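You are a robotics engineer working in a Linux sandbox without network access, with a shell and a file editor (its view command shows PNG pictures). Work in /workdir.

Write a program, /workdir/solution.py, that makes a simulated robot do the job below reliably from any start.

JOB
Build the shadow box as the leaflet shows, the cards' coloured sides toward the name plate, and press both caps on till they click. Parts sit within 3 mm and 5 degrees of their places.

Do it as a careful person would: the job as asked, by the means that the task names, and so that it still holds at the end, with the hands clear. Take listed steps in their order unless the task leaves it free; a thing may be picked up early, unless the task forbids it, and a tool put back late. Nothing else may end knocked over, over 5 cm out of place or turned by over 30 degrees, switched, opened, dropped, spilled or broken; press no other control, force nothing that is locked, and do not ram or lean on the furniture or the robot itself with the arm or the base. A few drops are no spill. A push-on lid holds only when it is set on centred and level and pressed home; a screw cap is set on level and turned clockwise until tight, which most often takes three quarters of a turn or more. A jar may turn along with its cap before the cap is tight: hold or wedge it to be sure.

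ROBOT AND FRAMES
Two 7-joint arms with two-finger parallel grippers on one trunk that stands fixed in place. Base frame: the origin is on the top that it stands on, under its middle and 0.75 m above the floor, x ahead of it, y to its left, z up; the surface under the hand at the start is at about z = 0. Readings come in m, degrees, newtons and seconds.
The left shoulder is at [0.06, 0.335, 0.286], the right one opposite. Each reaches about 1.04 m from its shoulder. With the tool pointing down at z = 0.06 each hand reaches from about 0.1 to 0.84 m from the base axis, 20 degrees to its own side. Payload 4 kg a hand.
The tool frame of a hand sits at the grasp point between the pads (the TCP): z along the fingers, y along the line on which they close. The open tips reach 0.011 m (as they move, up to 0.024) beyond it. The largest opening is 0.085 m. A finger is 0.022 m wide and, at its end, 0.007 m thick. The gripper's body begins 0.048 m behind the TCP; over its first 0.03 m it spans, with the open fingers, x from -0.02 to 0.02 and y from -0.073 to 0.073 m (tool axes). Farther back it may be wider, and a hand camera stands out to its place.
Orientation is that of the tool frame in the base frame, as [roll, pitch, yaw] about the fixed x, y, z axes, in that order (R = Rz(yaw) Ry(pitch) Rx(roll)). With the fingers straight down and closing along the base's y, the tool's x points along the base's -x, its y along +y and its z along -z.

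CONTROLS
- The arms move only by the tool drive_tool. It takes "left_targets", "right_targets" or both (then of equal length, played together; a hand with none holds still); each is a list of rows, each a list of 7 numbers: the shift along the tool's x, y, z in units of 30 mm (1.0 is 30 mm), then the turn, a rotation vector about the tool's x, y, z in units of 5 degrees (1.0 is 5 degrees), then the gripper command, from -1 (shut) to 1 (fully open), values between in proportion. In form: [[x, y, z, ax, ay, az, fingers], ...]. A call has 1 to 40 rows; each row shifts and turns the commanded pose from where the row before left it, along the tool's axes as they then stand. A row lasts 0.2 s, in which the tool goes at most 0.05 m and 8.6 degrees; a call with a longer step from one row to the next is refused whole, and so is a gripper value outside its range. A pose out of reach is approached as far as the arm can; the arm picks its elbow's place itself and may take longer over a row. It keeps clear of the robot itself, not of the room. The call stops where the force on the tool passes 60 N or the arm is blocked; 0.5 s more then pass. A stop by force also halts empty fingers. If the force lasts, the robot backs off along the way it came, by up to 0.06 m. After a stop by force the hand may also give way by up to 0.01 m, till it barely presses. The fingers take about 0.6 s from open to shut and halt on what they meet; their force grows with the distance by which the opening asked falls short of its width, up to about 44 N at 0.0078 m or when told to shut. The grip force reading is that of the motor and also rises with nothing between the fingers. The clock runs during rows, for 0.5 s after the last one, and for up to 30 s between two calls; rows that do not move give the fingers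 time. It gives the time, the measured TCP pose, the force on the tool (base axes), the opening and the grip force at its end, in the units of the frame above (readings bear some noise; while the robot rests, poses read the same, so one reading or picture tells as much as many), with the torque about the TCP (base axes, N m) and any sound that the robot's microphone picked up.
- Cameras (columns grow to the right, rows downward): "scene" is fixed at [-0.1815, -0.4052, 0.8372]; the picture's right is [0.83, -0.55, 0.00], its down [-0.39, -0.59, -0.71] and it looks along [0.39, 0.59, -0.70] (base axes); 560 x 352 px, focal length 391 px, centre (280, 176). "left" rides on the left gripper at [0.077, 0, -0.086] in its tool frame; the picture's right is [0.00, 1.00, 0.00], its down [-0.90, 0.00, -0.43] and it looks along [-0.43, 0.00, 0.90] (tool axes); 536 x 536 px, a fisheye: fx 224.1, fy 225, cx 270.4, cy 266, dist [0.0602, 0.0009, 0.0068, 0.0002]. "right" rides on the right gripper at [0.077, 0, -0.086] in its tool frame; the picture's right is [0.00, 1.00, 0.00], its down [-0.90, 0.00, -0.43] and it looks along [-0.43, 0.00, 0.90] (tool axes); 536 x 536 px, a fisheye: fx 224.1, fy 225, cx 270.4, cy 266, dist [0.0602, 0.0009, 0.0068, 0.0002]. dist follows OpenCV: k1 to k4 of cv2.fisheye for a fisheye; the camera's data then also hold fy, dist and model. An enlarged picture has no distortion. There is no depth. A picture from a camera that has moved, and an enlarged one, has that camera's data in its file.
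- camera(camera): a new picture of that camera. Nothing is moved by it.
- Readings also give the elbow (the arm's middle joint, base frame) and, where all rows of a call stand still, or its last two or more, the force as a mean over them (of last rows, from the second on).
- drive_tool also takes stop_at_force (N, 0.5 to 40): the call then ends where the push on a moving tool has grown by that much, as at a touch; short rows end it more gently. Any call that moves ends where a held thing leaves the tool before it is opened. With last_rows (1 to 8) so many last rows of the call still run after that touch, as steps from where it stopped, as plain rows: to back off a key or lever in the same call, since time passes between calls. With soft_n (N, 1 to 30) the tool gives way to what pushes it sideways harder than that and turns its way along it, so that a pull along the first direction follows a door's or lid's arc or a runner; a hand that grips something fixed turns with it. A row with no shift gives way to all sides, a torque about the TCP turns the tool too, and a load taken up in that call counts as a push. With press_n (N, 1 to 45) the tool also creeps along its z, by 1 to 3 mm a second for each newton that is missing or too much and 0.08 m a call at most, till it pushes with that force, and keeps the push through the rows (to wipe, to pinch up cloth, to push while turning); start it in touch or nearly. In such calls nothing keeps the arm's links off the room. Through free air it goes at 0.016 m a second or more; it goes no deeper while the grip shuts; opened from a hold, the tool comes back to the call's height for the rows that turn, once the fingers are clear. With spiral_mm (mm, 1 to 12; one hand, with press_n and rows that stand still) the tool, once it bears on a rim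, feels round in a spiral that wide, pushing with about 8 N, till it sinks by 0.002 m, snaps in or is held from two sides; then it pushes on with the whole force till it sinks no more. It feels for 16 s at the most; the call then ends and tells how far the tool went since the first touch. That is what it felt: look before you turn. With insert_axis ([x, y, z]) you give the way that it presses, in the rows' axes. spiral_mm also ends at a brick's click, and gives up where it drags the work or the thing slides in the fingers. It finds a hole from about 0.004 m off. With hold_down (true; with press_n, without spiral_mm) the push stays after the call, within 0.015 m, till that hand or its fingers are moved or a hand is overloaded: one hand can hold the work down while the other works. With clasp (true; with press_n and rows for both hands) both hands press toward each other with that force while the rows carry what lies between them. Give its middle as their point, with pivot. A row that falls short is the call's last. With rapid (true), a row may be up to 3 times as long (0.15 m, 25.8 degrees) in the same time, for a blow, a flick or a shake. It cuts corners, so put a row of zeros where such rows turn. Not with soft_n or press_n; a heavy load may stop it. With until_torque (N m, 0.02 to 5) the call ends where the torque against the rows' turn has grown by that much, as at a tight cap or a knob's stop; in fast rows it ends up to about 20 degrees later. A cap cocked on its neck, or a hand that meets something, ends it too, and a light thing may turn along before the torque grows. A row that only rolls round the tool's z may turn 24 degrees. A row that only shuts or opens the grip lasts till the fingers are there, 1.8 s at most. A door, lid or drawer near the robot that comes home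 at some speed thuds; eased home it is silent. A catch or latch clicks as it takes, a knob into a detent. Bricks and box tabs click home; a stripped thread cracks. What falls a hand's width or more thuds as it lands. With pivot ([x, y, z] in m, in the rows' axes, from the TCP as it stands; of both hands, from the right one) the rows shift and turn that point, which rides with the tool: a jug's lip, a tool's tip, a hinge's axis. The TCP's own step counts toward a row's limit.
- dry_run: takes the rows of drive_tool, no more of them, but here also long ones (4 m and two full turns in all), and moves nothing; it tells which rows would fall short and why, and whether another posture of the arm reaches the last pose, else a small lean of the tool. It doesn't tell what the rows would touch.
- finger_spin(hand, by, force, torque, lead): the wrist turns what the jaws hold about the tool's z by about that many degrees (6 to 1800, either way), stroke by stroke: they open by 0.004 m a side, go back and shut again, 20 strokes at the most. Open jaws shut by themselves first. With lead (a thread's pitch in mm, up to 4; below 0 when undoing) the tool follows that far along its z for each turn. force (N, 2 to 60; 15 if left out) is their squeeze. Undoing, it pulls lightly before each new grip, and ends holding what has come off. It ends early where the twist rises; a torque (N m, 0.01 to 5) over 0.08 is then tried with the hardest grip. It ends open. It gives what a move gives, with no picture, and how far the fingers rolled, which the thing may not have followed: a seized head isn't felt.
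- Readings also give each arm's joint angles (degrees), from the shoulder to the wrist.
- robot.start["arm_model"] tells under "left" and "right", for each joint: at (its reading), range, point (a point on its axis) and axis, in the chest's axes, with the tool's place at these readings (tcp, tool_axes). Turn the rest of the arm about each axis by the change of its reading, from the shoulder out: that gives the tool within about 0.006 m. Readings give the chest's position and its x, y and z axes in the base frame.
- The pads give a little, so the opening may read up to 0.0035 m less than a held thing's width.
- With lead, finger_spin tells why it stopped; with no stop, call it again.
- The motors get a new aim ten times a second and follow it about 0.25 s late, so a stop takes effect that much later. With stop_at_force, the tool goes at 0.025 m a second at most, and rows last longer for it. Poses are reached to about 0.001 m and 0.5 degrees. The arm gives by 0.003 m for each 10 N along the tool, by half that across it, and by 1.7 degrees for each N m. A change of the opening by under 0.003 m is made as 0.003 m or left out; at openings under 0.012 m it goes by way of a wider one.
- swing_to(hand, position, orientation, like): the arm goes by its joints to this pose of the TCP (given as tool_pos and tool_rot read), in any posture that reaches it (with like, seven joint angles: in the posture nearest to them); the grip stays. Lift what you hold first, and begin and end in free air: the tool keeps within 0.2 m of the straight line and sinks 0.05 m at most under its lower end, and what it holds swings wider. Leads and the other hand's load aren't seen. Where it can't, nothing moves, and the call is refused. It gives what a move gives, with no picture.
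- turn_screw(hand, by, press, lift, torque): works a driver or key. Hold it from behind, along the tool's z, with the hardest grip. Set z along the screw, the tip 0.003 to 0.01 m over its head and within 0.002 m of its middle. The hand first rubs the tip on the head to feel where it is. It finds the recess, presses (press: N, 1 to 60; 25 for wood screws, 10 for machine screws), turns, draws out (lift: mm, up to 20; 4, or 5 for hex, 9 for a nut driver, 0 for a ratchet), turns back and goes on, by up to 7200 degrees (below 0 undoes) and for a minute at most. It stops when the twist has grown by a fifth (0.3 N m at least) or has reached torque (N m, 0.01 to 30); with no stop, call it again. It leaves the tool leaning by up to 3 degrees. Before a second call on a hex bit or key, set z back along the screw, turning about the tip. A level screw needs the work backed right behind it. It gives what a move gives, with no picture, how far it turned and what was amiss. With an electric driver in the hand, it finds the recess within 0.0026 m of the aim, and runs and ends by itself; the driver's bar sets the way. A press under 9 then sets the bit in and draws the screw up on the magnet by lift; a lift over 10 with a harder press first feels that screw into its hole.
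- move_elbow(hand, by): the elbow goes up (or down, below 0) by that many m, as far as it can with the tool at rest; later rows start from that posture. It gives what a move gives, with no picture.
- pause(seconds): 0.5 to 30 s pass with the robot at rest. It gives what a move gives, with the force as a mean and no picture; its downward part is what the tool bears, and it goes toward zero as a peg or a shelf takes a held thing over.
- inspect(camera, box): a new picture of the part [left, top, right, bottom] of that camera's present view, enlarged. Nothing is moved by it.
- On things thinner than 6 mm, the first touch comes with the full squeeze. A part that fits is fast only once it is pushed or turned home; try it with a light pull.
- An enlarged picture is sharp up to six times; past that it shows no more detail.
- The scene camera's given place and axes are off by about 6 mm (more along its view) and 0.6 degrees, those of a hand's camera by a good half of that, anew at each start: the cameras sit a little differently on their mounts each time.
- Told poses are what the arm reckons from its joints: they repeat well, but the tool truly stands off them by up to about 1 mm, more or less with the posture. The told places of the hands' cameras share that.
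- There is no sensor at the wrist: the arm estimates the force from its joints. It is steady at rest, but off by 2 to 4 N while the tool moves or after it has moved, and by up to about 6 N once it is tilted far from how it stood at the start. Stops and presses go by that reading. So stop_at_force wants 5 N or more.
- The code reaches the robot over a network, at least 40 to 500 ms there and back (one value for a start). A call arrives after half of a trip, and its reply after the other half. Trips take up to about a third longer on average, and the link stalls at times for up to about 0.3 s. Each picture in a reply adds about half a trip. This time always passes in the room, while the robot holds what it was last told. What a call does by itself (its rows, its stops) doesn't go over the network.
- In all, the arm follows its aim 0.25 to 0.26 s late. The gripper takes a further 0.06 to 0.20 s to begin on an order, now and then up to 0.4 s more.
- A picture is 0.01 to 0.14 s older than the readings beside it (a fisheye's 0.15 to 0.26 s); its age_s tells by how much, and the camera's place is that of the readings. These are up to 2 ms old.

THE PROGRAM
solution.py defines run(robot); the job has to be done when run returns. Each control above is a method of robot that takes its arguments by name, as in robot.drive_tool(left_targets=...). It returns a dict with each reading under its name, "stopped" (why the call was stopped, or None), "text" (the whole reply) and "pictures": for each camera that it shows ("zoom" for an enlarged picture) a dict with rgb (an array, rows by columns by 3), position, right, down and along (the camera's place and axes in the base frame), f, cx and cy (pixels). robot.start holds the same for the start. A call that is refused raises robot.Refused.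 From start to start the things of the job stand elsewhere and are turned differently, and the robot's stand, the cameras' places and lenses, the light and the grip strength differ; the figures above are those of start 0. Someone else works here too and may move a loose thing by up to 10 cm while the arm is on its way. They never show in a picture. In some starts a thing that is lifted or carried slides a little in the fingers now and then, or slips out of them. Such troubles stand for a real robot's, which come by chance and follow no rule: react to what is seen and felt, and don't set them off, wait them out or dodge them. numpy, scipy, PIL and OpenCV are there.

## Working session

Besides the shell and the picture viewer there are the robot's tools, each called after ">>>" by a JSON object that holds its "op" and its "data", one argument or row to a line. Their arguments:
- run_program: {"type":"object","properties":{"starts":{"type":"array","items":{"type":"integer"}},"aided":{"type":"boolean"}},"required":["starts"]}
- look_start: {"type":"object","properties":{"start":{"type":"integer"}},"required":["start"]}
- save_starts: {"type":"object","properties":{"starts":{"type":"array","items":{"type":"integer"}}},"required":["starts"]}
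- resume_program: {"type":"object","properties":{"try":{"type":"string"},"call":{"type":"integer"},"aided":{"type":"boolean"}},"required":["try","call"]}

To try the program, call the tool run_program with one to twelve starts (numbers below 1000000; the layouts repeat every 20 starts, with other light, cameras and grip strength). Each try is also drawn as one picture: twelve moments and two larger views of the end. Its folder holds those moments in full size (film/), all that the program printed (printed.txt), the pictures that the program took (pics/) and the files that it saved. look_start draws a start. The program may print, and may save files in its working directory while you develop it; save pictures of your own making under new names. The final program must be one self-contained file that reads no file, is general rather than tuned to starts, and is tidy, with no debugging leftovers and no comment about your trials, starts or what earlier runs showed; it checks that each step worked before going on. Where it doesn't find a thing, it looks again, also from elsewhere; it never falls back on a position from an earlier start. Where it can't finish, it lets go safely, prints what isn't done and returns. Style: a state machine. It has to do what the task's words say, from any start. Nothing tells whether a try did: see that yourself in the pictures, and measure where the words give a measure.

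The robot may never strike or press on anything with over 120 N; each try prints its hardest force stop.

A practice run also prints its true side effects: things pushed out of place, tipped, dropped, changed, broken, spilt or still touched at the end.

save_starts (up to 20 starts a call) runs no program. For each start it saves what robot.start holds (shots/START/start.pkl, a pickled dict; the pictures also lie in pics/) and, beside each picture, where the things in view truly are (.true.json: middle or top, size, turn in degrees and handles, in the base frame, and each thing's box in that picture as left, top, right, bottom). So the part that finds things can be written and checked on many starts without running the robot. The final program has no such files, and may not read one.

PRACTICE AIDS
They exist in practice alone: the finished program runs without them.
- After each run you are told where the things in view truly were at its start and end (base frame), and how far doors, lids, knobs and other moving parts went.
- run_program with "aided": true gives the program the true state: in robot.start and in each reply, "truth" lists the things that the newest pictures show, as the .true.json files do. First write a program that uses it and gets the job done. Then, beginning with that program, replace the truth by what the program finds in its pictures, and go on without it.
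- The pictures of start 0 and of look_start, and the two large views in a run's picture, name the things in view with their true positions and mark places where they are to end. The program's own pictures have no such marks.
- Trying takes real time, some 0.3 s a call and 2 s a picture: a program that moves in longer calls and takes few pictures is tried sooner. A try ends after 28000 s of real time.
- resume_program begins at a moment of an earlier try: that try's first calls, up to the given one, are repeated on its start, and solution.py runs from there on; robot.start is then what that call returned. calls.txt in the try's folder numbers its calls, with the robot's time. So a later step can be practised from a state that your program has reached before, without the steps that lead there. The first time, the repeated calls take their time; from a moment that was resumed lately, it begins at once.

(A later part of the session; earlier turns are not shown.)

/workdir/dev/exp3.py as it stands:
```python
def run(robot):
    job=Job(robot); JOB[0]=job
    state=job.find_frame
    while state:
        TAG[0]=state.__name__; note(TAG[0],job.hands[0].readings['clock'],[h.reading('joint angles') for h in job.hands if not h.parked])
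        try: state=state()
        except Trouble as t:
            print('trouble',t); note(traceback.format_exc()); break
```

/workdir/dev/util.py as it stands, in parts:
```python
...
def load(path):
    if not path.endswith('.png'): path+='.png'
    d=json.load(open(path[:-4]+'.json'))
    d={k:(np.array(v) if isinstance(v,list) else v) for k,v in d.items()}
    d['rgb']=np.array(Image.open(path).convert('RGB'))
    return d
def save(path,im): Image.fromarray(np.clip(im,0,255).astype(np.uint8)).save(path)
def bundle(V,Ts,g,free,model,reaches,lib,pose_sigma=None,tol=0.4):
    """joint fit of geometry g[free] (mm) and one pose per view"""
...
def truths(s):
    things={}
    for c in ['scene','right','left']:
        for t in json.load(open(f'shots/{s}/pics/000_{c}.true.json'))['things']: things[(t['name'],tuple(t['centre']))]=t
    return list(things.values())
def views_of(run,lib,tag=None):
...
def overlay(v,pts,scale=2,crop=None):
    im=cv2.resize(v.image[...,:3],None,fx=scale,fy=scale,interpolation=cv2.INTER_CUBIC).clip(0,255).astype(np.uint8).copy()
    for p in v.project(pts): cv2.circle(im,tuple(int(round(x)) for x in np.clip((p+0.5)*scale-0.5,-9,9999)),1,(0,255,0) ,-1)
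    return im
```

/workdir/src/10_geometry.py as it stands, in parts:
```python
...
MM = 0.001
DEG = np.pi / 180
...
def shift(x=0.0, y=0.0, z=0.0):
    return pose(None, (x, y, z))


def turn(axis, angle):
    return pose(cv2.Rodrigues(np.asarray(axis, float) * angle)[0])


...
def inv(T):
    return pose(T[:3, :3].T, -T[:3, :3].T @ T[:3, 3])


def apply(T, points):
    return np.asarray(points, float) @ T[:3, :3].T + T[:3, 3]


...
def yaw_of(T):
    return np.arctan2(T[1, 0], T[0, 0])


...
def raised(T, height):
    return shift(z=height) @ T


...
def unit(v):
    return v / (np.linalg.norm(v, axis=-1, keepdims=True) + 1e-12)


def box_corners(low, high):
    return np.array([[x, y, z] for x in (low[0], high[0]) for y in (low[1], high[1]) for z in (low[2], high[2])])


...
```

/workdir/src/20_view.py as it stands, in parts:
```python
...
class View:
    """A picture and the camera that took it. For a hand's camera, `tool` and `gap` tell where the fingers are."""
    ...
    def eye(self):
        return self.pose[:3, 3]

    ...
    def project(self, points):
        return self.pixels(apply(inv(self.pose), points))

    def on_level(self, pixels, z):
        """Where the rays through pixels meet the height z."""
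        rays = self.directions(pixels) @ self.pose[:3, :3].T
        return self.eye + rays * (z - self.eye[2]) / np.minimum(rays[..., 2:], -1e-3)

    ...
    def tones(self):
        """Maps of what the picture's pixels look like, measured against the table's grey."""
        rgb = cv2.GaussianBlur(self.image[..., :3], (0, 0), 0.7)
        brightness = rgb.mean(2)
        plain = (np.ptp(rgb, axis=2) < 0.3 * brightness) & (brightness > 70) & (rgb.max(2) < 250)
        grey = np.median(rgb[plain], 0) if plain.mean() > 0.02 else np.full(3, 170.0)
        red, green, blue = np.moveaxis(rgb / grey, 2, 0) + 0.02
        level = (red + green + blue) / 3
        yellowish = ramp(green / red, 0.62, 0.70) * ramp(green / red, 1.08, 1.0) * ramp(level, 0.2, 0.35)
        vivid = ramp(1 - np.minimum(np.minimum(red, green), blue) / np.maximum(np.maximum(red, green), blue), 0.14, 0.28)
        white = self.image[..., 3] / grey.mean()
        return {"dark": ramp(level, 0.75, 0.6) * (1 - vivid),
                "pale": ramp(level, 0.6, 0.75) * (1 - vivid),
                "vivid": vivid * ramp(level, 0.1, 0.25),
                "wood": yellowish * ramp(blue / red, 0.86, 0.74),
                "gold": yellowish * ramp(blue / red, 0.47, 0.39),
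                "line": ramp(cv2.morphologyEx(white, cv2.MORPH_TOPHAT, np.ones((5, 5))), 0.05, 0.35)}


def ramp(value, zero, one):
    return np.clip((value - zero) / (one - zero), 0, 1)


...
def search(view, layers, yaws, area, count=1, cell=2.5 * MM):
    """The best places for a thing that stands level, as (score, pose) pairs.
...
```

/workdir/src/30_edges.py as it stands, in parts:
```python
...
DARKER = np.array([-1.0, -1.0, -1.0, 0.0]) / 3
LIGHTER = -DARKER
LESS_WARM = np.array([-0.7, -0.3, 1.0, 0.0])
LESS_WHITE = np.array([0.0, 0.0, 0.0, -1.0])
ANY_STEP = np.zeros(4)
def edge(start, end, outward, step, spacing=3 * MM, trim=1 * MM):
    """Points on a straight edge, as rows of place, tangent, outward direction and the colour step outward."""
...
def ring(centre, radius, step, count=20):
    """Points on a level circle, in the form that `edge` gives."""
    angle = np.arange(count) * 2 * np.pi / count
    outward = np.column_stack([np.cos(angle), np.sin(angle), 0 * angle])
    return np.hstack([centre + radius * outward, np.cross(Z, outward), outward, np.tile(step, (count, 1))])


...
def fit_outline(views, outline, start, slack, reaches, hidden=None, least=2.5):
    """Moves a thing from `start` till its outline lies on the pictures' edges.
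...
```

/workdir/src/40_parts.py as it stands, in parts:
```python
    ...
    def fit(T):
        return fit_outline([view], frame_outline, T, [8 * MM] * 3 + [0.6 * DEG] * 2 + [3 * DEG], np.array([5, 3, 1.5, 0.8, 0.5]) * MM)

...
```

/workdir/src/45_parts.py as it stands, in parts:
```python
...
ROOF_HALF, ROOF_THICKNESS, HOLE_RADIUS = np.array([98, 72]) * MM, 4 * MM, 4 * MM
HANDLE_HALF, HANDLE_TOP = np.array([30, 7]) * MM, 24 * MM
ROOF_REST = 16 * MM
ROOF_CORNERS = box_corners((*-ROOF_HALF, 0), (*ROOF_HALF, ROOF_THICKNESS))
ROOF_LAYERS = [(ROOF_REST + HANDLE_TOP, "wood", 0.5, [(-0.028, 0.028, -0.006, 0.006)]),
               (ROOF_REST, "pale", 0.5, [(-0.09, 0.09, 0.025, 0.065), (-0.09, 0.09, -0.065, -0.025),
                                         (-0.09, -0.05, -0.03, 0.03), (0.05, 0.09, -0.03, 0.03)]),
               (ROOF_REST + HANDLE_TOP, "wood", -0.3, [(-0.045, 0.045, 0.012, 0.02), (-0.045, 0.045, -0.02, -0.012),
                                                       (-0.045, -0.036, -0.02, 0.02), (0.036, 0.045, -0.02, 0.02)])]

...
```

View /tmp/m.png

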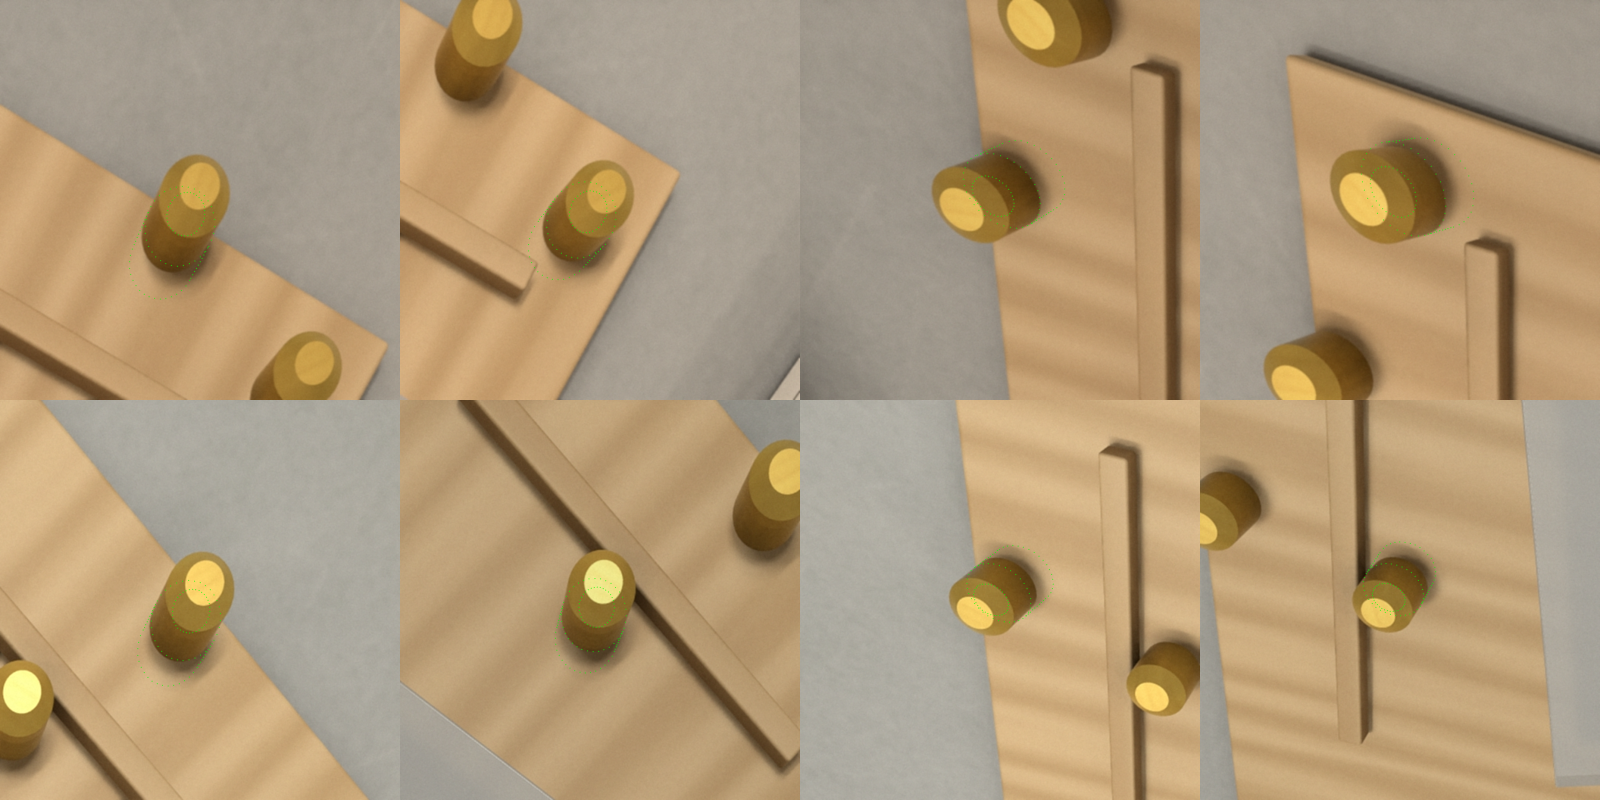

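```bash
cd /workdir && cat > dev/t_gold.py <<'EOF'
import sys; sys.path.insert(0,'dev'); sys.path.insert(0,'.')
from util import *; from solution import *; import solution
V=[views_of(f'runs/009_start{s}',solution,'cap')[k] for s,k in((1,1),(1,3),(9,1),(9,3))]
V+=[View(load(f)) for f in sorted(glob.glob('runs/006_start8/pics/*zoom.png'))[-2:]]
for s in range(6):
    v=views_of(f'runs/011_start{s}',solution,'find')[0]; c=np.mean([t['centre'] for t in truths(s) if 'cap' in t['name']],0); v.c=v.project(c); V.append(v)
rows=[]
for v in V:
    rgb=cv2.GaussianBlur(v.image[...,:3],(0,0),.7); b=rgb.mean(2); plain=(np.ptp(rgb,axis=2)<.3*b)&(b>70)&(rgb.max(2)<250); grey=np.median(rgb[plain],0) if plain.mean()>.02 else np.full(3,170.)
    r,g,bl=np.moveaxis(rgb/grey,2,0)+.02
    m1=np.clip((0.8-bl/g)/0.6,0,1); m2=np.clip(((g-bl)/(r-bl+.02)-.4)/.5,0,1)*(r-bl>.1)
    ims=[v.image[...,:3]]+[cv2.applyColorMap((m*255).astype(np.uint8),cv2.COLORMAP_TURBO)[...,::-1] for m in(m1,m2)]
    if hasattr(v,'c'):
        x,y=np.clip(v.c.astype(int),50,486); ims=[i[y-50:y+50,x-50:x+50] for i in ims]
    rows.append(np.vstack([cv2.resize(np.float32(i),(266,266),interpolation=cv2.INTER_AREA) for i in ims]))
save('/tmp/m.png',np.vstack([np.hstack(rows[:6]),np.hstack(rows[6:])]))
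EOF
python3 dev/t_gold.py
```

```text
(no output)
```

View /tmp/m.png

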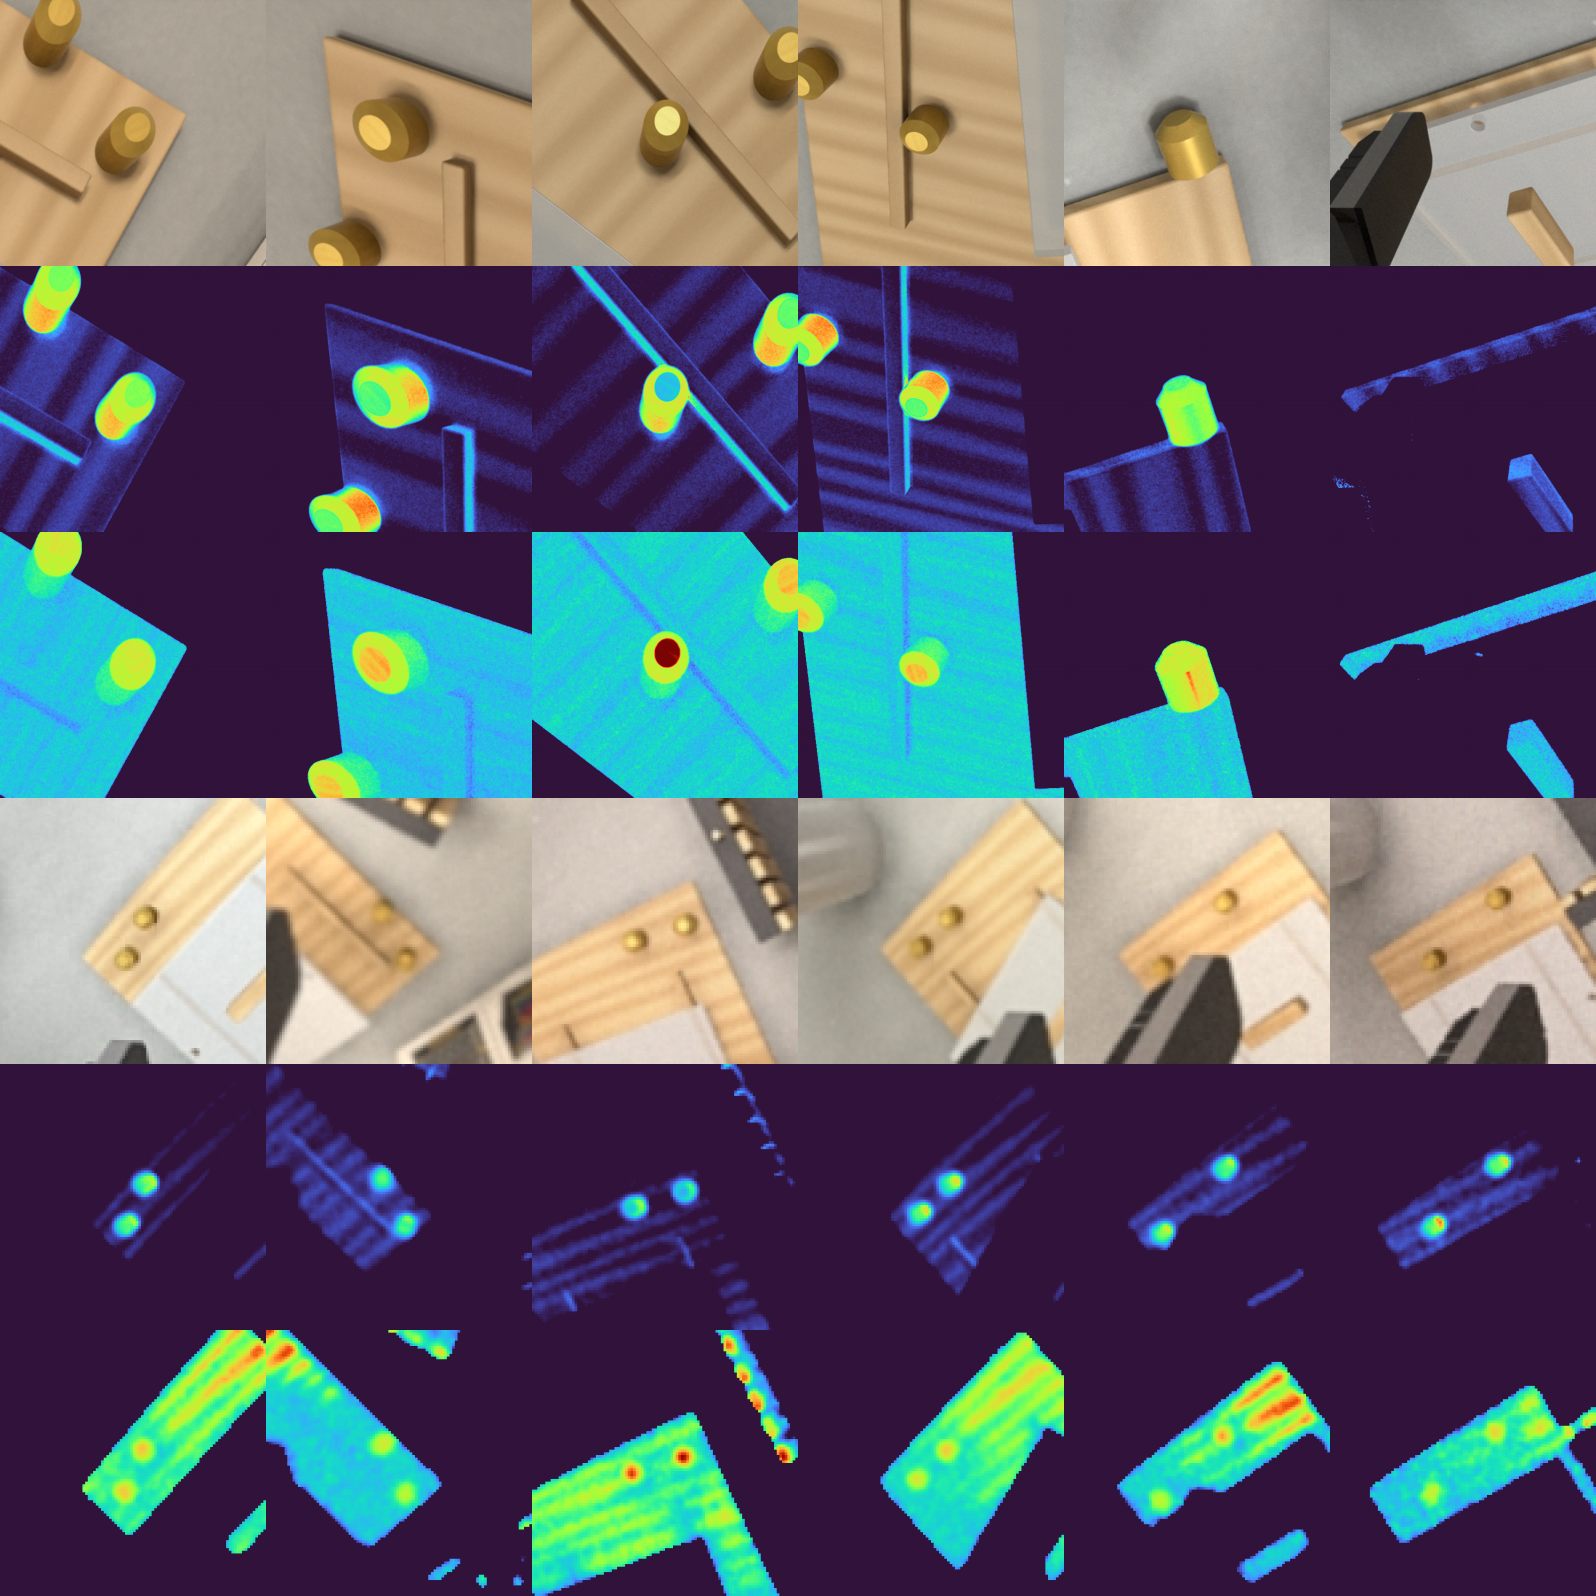

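```bash
cd /workdir && python3 - <<'EOF'
p='src/20_view.py'; s=open(p).read()
s=s.replace('"gold": yellowish * ramp(blue / red, 0.47, 0.39),','"gold": ramp(green / red, 0.62, 0.70) * ramp(green / red, 1.2, 1.1) * ramp(blue / green, 0.72, 0.54),')
open(p,'w').write(s)
p='src/30_edges.py'; s=open(p).read()
s=s.replace('LIGHTER = -DARKER\n','BLUER = np.array([0.0, 0.0, 1.0, 0.0])\n')
open(p,'w').write(s)
p='src/45_parts.py'; s=open(p).read()
s=s.replace("np.array([30, 7]) * MM","np.array([34.2, 7.3]) * MM").replace("(-0.028, 0.028, -0.006, 0.006)","(-0.032, 0.032, -0.006, 0.006)")
s=s.replace("(-0.045, -0.036, -0.02, 0.02), (0.036, 0.045, -0.02, 0.02)","(-0.05, -0.041, -0.02, 0.02), (0.041, 0.05, -0.02, 0.02)")
s+='''

def lock_roof(view, guess):
    """The roof's pose from a level guess; it may lie aslant, one edge on the table. None where no roof fits."""
    x, y = guess[:2, 3]
    yaws = yaw_of(guess) + np.arange(-20, 21, 2) * DEG
    level = raised(search(view, ROOF_LAYERS, yaws, (x - 0.14, x + 0.14, y - 0.14, y + 0.14), cell=1.5 * MM)[0][1], ROOF_REST)
    handle = shift(z=HANDLE_TOP)
    fits = [fit_outline([view], roof_outline, level @ handle @ turn(axis, 8 * DEG) @ inv(handle), [8 * MM] * 3 + [5 * DEG] * 3,
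                        np.array([8, 6, 4, 2.5, 1.5, 1, 0.7]) * MM, least=1.5) for axis in (0 * X, X, -X, Y, -Y)]
    T, share = max(fits, key=lambda fit: fit[1])
    return T if share > 0.6 else None


# ------------------------------------------------------------------ the caps
# A cap's axes: z from its open end to its crown, the origin in the middle of the open end.

CAP_RADIUS, CAP_SHOULDER, CAP_HEIGHT, CAP_CROWN = 9 * MM, 15.5 * MM, 20 * MM, 5 * MM
CAP_CORNERS = box_corners((-CAP_RADIUS, -CAP_RADIUS, 0), (CAP_RADIUS, CAP_RADIUS, CAP_HEIGHT))
CAP_LAYERS = [(14 * MM, "gold", 1.0, [(-0.008, 0.008, -0.008, 0.008)]),
              (14 * MM, "gold", -0.7, [(-0.02, 0.02, 0.016, 0.02), (-0.02, 0.02, -0.02, -0.016),
                                       (0.016, 0.02, -0.02, 0.02), (-0.02, -0.016, -0.02, 0.02)])]
BOARD_TOP = 8 * MM


def cap_outline(eye):
    """The cap's silhouette and the rim of its crown."""
    profile = [(0, 0), (CAP_RADIUS, 0), (CAP_RADIUS, CAP_SHOULDER), (CAP_CROWN, CAP_HEIGHT), (0, CAP_HEIGHT)]
    outward = ring(0 * Z, 1, ANY_STEP, 40)[:, 6:9]
    normals = [unit(outward * (z1 - z0) + Z * (r0 - r1)) for (r0, z0), (r1, z1) in zip(profile, profile[1:])]
    facing = [np.sum(normal * (eye - outward * r - Z * z), 1) > 0 for normal, (r, z) in zip(normals, profile)]
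    edges = []
    for i in (1, 2, 3):
        rim = ring(profile[i][1] * Z, profile[i][0], BLUER, 40)
        rim[:, 6:9] = np.where(facing[i][:, None], normals[i - 1], normals[i])
        edges.append(rim[facing[i - 1] != facing[i]])
    edges.append(ring(CAP_HEIGHT * Z, CAP_CROWN, ANY_STEP, 40)[facing[2] & facing[3]])
    if np.hypot(*eye[:2]) > 2 * CAP_RADIUS:
        for side in (-1, 1):
            angle = np.arctan2(eye[1], eye[0]) + side * np.arccos(CAP_RADIUS / np.hypot(*eye[:2]))
            out = np.array([np.cos(angle), np.sin(angle), 0])
            edges.append(edge(CAP_RADIUS * out, CAP_RADIUS * out + CAP_SHOULDER * Z, out, BLUER, 1.5 * MM))
    return np.vstack(edges)


def fit_cap(view, guess, reaches, tilt=4 * DEG):
    return fit_outline([view], cap_outline, guess, [4 * MM] * 3 + [tilt, tilt, 0], np.array(reaches) * MM, least=2.0)


def lock_cap(view, spot):
    """The pose of the cap near a spot, standing or lying, on the table or on the board. None where no cap fits."""
    x, y = spot[:2]
    middle = search(view, CAP_LAYERS, [0], (x - 0.05, x + 0.05, y - 0.05, y + 0.05), cell=MM)[0][1][:3, 3] + CAP_LAYERS[0][0] * Z
    fits = []
    for ground in (0, BOARD_TOP):
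        centre = shift(*view.on_level(view.project(middle), ground + CAP_RADIUS))
        lying = [turn(Z, heading) @ turn(Y, np.pi / 2) for heading in np.arange(0, 360, 30) * DEG]
        fits += [fit_cap(view, centre @ R @ shift(z=-CAP_RADIUS), (3, 2, 1.2, 0.7, 0.5), 12 * DEG) for R in lying]
        fits += [fit_cap(view, centre @ shift(z=-CAP_RADIUS), (first, 2, 1.2, 0.7, 0.5)) for first in (2, 4)]
    T, share = max(fits, key=lambda fit: fit[1])
    return T if share > 0.6 else None
'''
open(p,'w').write(s)
EOF
dev/build.sh dev/debug.py dev/exp3.py
cat > dev/t_cap.py <<'EOF'
import sys; sys.path.insert(0,'dev'); sys.path.insert(0,'.')
from util import *; from solution import *; import solution
VV=[];TT=[]
items=[(v,s) for s in(1,9) for v in views_of(f'runs/009_start{s}',solution,'cap')]+[(View(load(f)),8) for f in sorted(glob.glob('runs/006_start8/pics/*zoom.png'))]
fc=solution.fit_cap; SH=[]
def spy(*a,**k):
    r=fc(*a,**k); SH.append(round(float(r[1]),2)); return r
solution.fit_cap=spy
for v,s in items:
    caps=[t for t in truths(s) if 'cap' in t['name']]
    c=min(caps,key=lambda t:np.linalg.norm(v.project(np.array(t['centre']))-268))
    if np.linalg.norm(v.project(np.array(c['centre']))-268)>200: continue
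    SH.clear(); t=time.time(); T=lock_cap(v,np.array(c['centre']))
    print(s,None if T is None else ((apply(T,(0,0,.01))-c['centre'])*1e3,T[:3,2]),sorted(SH)[::-1][:6],round(time.time()-t,1))
    if T is not None: VV.append(v); TT.append(T)
def model(g,eye):
    e=cap_outline(eye); r=np.hypot(e[:,0],e[:,1]); e[:,:2]*=np.where(r<.006,g[2]/5,1)[:,None]; e[:,2]=np.interp(e[:,2],[0,.0155,.02],[0,g[1]*MM,g[0]*MM]); return e
g,TT=bundle(VV,TT,np.array([20,15.5,5.]),np.arange(3),model,[.7,.5,.4],solution)
ims=[cv2.resize(overlay(v,apply(T,model(g,apply(inv(T),v.eye))[:,:3]),2),(400,400),interpolation=cv2.INTER_AREA) for v,T in zip(VV,TT)]
while len(ims)%4: ims.append(ims[0]*0)
save('/tmp/m.png',np.vstack([np.hstack(ims[i:i+4]) for i in range(0,len(ims),4)]))
EOF
python3 dev/t_cap.py
```

```text
1 (array([-2.02, -3.71,  1.08]), array([-0.,  0.,  1.])) [0.86, 0.86, 0.8, 0.79, 0.62, 0.53] 0.5
1 (array([-2.11, -4.22,  1.77]), array([-0.01, -0.  ,  1.  ])) [0.87, 0.87, 0.79, 0.78, 0.5, 0.5] 0.5
1 (array([0.34, 3.25, 2.48]), array([ 0.01, -0.  ,  1.  ])) [0.9, 0.9, 0.82, 0.82, 0.65, 0.5] 0.5
1 (array([0.56, 2.68, 2.83]), array([ 0., -0.,  1.])) [0.95, 0.95, 0.86, 0.82, 0.6, 0.5] 0.5
9 (array([-1.47, -1.9 ,  1.23]), array([-0., -0.,  1.])) [0.9, 0.9, 0.86, 0.86, 0.65, 0.6] 0.5
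9 (array([-1.17, -1.31,  1.59]), array([-0., -0.,  1.])) [0.9, 0.83, 0.53, 0.48, 0.48, 0.45] 0.5
9 (array([0.46, 3.37, 0.34]), array([ 0.01, -0.  ,  1.  ])) [0.99, 0.99, 0.9, 0.9, 0.77, 0.55] 0.5
9 (array([0.92, 3.9 , 0.78]), array([0., 0., 1.])) [0.89, 0.89, 0.8, 0.8, 0.58, 0.55] 0.5
8 (array([ 0.72,  0.59, -2.93]), array([ 0.  , -0.01,  1.  ])) [0.96, 0.96, 0.95, 0.95, 0.5, 0.37] 0.4
8 (array([2.65, 4.84, 2.23]), array([ 0.1 , -0.98,  0.17])) [0.65, 0.6, 0.56, 0.38, 0.38, 0.37] 0.4
8 (array([0.59, 3.06, 0.52]), array([ 0.02, -1.  , -0.06])) [0.65, 0.63, 0.56, 0.47, 0.46, 0.43] 0.5
8 (array([ 1.25, -0.66,  0.1 ]), array([ 0.05, -1.  ,  0.07])) [0.78, 0.58, 0.55, 0.53, 0.44, 0.42] 0.5
0.7 [20.02, 16.12, 5.06] 0.077
0.5 [19.99, 16.1, 5.06] 0.074
0.4 [20.0, 16.11, 5.06] 0.074
```

```bash
cd /workdir && ls -la . src dev && wc -l src/* && cat src/10_* src/20_*
```

```text
.:
total 124
drwxr-xr-x  8 agent agent  4096 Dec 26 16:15 .
drwxr-xr-x 22 root  root   4096 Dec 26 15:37 ..
drwxr-xr-x  2 agent agent  4096 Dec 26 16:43 dev
-rw-r--r--  1 agent agent 24400 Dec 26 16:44 log.txt
drwxr-xr-x  2 agent agent  4096 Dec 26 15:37 pics
drwxr-xr-x 20 agent agent  4096 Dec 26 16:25 runs
drwxr-xr-x 22 agent agent  4096 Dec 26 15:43 shots
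-rw-r--r--  1 agent agent   530 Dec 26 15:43 show_truth.py
-rw-r--r--  1 agent agent 61120 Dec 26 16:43 solution.py
drwxr-xr-x  2 agent agent  4096 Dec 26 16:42 src
drwxr-xr-x  3 agent agent  4096 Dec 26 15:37 start0

dev:
total 84
drwxr-xr-x 2 agent agent 4096 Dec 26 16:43 .
drwxr-xr-x 8 agent agent 4096 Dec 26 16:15 ..
-rw-r--r-- 1 agent agent 3201 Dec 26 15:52 base.py
-rwxr-xr-x 1 agent agent  133 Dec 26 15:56 build.sh
-rw-r--r-- 1 agent agent 1917 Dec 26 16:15 debug.py
-rw-r--r-- 1 agent agent 1740 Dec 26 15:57 exp1.py
-rw-r--r-- 1 agent agent 1270 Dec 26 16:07 exp2.py
-rw-r--r-- 1 agent agent  351 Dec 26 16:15 exp3.py
-rw-r--r-- 1 agent agent  760 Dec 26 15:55 geo1.py
-rw-r--r-- 1 agent agent 2093 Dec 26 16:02 geo2.py
-rw-r--r-- 1 agent agent  581 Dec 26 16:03 geo3.py
-rw-r--r-- 1 agent agent  975 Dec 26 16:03 geo4.py
-rw-r--r-- 1 agent agent 3137 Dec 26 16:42 geo5.py
-rw-r--r-- 1 agent agent  402 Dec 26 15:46 mosaic.py
-rw-r--r-- 1 agent agent 1414 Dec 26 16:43 t_cap.py
-rw-r--r-- 1 agent agent 1095 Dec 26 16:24 t_col.py
-rw-r--r-- 1 agent agent 1220 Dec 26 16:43 t_gold.py
-rw-r--r-- 1 agent agent 1165 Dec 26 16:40 t_held.py
-rw-r--r-- 1 agent agent 1073 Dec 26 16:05 t_search.py
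-rw-r--r-- 1 agent agent  572 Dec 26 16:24 t_stand.py
-rw-r--r-- 1 agent agent 2872 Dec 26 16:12 util.py

src:
total 84
drwxr-xr-x 2 agent agent  4096 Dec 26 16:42 .
drwxr-xr-x 8 agent agent  4096 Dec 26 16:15 ..
-rw-r--r-- 1 agent agent  2230 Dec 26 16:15 10_geometry.py
-rw-r--r-- 1 agent agent  7263 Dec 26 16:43 20_view.py
-rw-r--r-- 1 agent agent  6104 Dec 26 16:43 30_edges.py
-rw-r--r-- 1 agent agent 12716 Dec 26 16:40 40_parts.py
-rw-r--r-- 1 agent agent  4903 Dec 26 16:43 45_parts.py
-rw-r--r-- 1 agent agent  4277 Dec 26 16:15 50_arm.py
-rw-r--r-- 1 agent agent 11220 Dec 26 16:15 55_hand.py
-rw-r--r-- 1 agent agent 10139 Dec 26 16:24 60_job.py
   99 src/10_geometry.py
  136 src/20_view.py
  109 src/30_edges.py
  222 src/40_parts.py
   86 src/45_parts.py
   80 src/50_arm.py
  238 src/55_hand.py
  196 src/60_job.py
 1166 total
import itertools

import cv2
import numpy as np
from scipy import ndimage
from scipy.optimize import least_squares, linear_sum_assignment
from scipy.spatial.transform import Rotation

MM = 0.001
DEG = np.pi / 180
X, Y, Z = np.eye(3)


# ------------------------------------------------------------------ geometry

def pose(rotation=None, position=(0, 0, 0)):
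    T = np.eye(4)
    if rotation is not None:
        T[:3, :3] = rotation
    T[:3, 3] = position
    return T


def shift(x=0.0, y=0.0, z=0.0):
    return pose(None, (x, y, z))


def turn(axis, angle):
    return pose(cv2.Rodrigues(np.asarray(axis, float) * angle)[0])


def twist(v):
    """The pose made of a shift v[:3] and a rotation vector v[3:]."""
    return pose(cv2.Rodrigues(np.asarray(v[3:], float))[0], v[:3])


def untwist(T):
    return np.r_[T[:3, 3], Rotation.from_matrix(T[:3, :3]).as_rotvec()]


def inv(T):
    return pose(T[:3, :3].T, -T[:3, :3].T @ T[:3, 3])


def apply(T, points):
    return np.asarray(points, float) @ T[:3, :3].T + T[:3, 3]


def flat(x, y, z, yaw):
    return shift(x, y, z) @ turn(Z, yaw)


def yaw_of(T):
    return np.arctan2(T[1, 0], T[0, 0])


def tilt_of(T):
    return np.arccos(np.clip(T[2, 2], -1, 1))


def levelled(T, z):
    return flat(T[0, 3], T[1, 3], z, yaw_of(T))


def raised(T, height):
    return shift(z=height) @ T


def at_height(T, z):
    return raised(T, z - T[2, 3])


def apart(A, B):
    """Distance and angle between two poses."""
    v = untwist(inv(A) @ B)
    return np.linalg.norm(v[:3]), np.linalg.norm(v[3:])


def between(start, goal, step, turn_step):
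    """Evenly spaced poses on the straight way from start to goal, goal included."""
    distance, angle = apart(start, goal)
    count = int(max(1, np.ceil(distance / step), np.ceil(angle / turn_step)))
    v = untwist(inv(start) @ goal)
    return [start @ twist(v * (i + 1) / count) for i in range(count)]


def wrap(angle):
    return (angle + np.pi) % (2 * np.pi) - np.pi


def unit(v):
    return v / (np.linalg.norm(v, axis=-1, keepdims=True) + 1e-12)


def box_corners(low, high):
    return np.array([[x, y, z] for x in (low[0], high[0]) for y in (low[1], high[1]) for z in (low[2], high[2])])


FINGERS_DOWN = turn(X, np.pi)


# ------------------------------------------------------------------ pictures

class View:
    """A picture and the camera that took it. For a hand's camera, `tool` and `gap` tell where the fingers are."""

    def __init__(self, picture, camera=None, tool=None, gap=0.0):
        rgb = np.asarray(picture["rgb"], np.float32)
        self.image = np.dstack([rgb, rgb.min(2)])
        axes = np.column_stack([picture["right"], picture["down"], picture["along"]])
        self.pose = pose(Rotation.from_matrix(axes).as_matrix(), picture["position"]) if camera is None else camera
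        self.tool, self.gap = tool, gap
        self.focal = np.array([picture["f"], picture.get("fy", picture["f"])])
        self.centre = np.array([picture["cx"], picture["cy"]]) - 0.5
        self.dist = picture.get("dist")
        self.size = np.array(rgb.shape[1::-1])

    @property
    def eye(self):
        return self.pose[:3, 3]

    def pixels(self, local):
        """Pixels of points given in the camera's axes."""
        if self.dist is None:
            return self.centre + self.focal * local[..., :2] / np.maximum(local[..., 2:], 1e-4)
        radius = np.linalg.norm(local[..., :2], axis=-1, keepdims=True) + 1e-12
        angle = np.arctan2(radius, local[..., 2:])
        bent = angle * (1 + sum(k * angle ** (2 * i + 2) for i, k in enumerate(self.dist)))
        return self.centre + self.focal * local[..., :2] * bent / radius

    def directions(self, pixels):
        """Rays through pixels, in the camera's axes."""
        plane = (np.asarray(pixels, float) - self.centre) / self.focal
        if self.dist is None:
            return unit(np.concatenate([plane, np.ones_like(plane[..., :1])], -1))
        bent = np.linalg.norm(plane, axis=-1, keepdims=True) + 1e-12
        angle = bent
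        for _ in range(12):
            angle = (angle + bent / (1 + sum(k * angle ** (2 * i + 2) for i, k in enumerate(self.dist)))) / 2
        return np.concatenate([plane / bent * np.sin(angle), np.cos(angle)], -1)

    def project(self, points):
        return self.pixels(apply(inv(self.pose), points))

    def on_level(self, pixels, z):
        """Where the rays through pixels meet the height z."""
        rays = self.directions(pixels) @ self.pose[:3, :3].T
        return self.eye + rays * (z - self.eye[2]) / np.minimum(rays[..., 2:], -1e-3)

    def inside(self, pixels, margin=1):
        return np.all((pixels >= margin) & (pixels <= self.size - 1 - margin), axis=-1)

    def sample(self, pixels, image=None):
        image = self.image if image is None else image
        where = [pixels[..., 1], pixels[..., 0]]
        if image.ndim == 2:
            return ndimage.map_coordinates(image, where, order=1, mode="nearest")
        return np.stack([self.sample(pixels, image[..., c]) for c in range(image.shape[2])], -1)

    def colours(self, points):
        return self.sample(self.project(points))[..., :3]

    def shows(self, points):
        """Which points lie within the picture and not behind the hand's own fingers."""
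        local = apply(inv(self.pose), points)
        seen = self.inside(self.pixels(local), 3) & (unit(local)[..., 2] > (0.1 if self.dist is None else 0.45))
        if self.tool is not None:
            eye, points = apply(inv(self.tool), self.eye), apply(inv(self.tool), points)
            share = (eye[0] - 13 * MM) / np.maximum(eye[0] - points[..., 0], 1e-6)
            crossing = eye + (points - eye) * np.minimum(share, 10)[..., None]
            behind_tips = finger_reach(self.gap) + 3 * MM - crossing[..., 2]
            sideways = np.abs(crossing[..., 1]) - self.gap / 2
            on_finger = (sideways < 10 * MM + 0.8 * behind_tips) & (sideways > -2 * MM - 1.2 * np.maximum(behind_tips - 40 * MM, 0))
            seen &= ~((share < 1) & (behind_tips > 0) & on_finger)
        return seen

    def tones(self):
        """Maps of what the picture's pixels look like, measured against the table's grey."""
        rgb = cv2.GaussianBlur(self.image[..., :3], (0, 0), 0.7)
        brightness = rgb.mean(2)
        plain = (np.ptp(rgb, axis=2) < 0.3 * brightness) & (brightness > 70) & (rgb.max(2) < 250)
        grey = np.median(rgb[plain], 0) if plain.mean() > 0.02 else np.full(3, 170.0)
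        red, green, blue = np.moveaxis(rgb / grey, 2, 0) + 0.02
        level = (red + green + blue) / 3
        yellowish = ramp(green / red, 0.62, 0.70) * ramp(green / red, 1.08, 1.0) * ramp(level, 0.2, 0.35)
        vivid = ramp(1 - np.minimum(np.minimum(red, green), blue) / np.maximum(np.maximum(red, green), blue), 0.14, 0.28)
        white = self.image[..., 3] / grey.mean()
        return {"dark": ramp(level, 0.75, 0.6) * (1 - vivid),
                "pale": ramp(level, 0.6, 0.75) * (1 - vivid),
                "vivid": vivid * ramp(level, 0.1, 0.25),
                "wood": yellowish * ramp(blue / red, 0.86, 0.74),
                "gold": ramp(green / red, 0.62, 0.70) * ramp(green / red, 1.2, 1.1) * ramp(blue / green, 0.72, 0.54),
                "line": ramp(cv2.morphologyEx(white, cv2.MORPH_TOPHAT, np.ones((5, 5))), 0.05, 0.35)}


def ramp(value, zero, one):
    return np.clip((value - zero) / (one - zero), 0, 1)


def finger_reach(gap):
    """How far the fingertips stand beyond the TCP at an opening."""
    return 24 * MM - 13 * MM * (gap / 0.085) ** 2


def search(view, layers, yaws, area, count=1, cell=2.5 * MM):
    """The best places for a thing that stands level, as (score, pose) pairs.

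    Each layer is (height, tone, weight, rectangles); a rectangle is (x0, x1, y0, y1) in the thing's axes. The score is
    the weighted mean of the tones over the rectangles.
    """
    tones = view.tones()
    xs, ys = np.arange(area[0], area[1], cell), np.arange(area[2], area[3], cell)
    grid = np.stack(np.meshgrid(xs, ys), -1)
    half = int(max(np.hypot(max(map(abs, r[:2])), max(map(abs, r[2:]))) for layer in layers for r in layer[3]) / cell) + 2
    fine = (np.arange(3 * (2 * half + 1)) - 3 * half - 1) * cell / 3
    plans = []
    for z, tone, weight, rectangles in layers:
        points = np.dstack([grid, np.full(grid.shape[:2], z)])
        plan = np.where(view.shows(points), view.sample(view.project(points), tones[tone]), 0.25)
        stencil = sum(np.outer((fine >= y0) & (fine <= y1), (fine >= x0) & (fine <= x1)) for x0, x1, y0, y1 in rectangles)
        stencil = cv2.resize((stencil > 0).astype(np.float32), (2 * half + 1,) * 2, interpolation=cv2.INTER_AREA)
        plans.append((plan.astype(np.float32), stencil * weight / stencil.sum()))
    best, best_yaw = np.full(grid.shape[:2], -np.inf), np.zeros(grid.shape[:2])
    for yaw in yaws:
        spin = cv2.getRotationMatrix2D((half, half), -np.degrees(yaw), 1)
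        score = sum(cv2.filter2D(plan, -1, cv2.warpAffine(stencil, spin, stencil.shape), borderType=cv2.BORDER_CONSTANT)
                    for plan, stencil in plans)
        best_yaw[score > best] = yaw
        best = np.maximum(best, score)
    found = []
    for _ in range(count):
        row, column = np.unravel_index(best.argmax(), best.shape)
        found.append((best[row, column], flat(xs[column], ys[row], 0, best_yaw[row, column])))
        best[np.linalg.norm(grid - grid[row, column], axis=-1) < 14 * MM] = -np.inf
    return found
```

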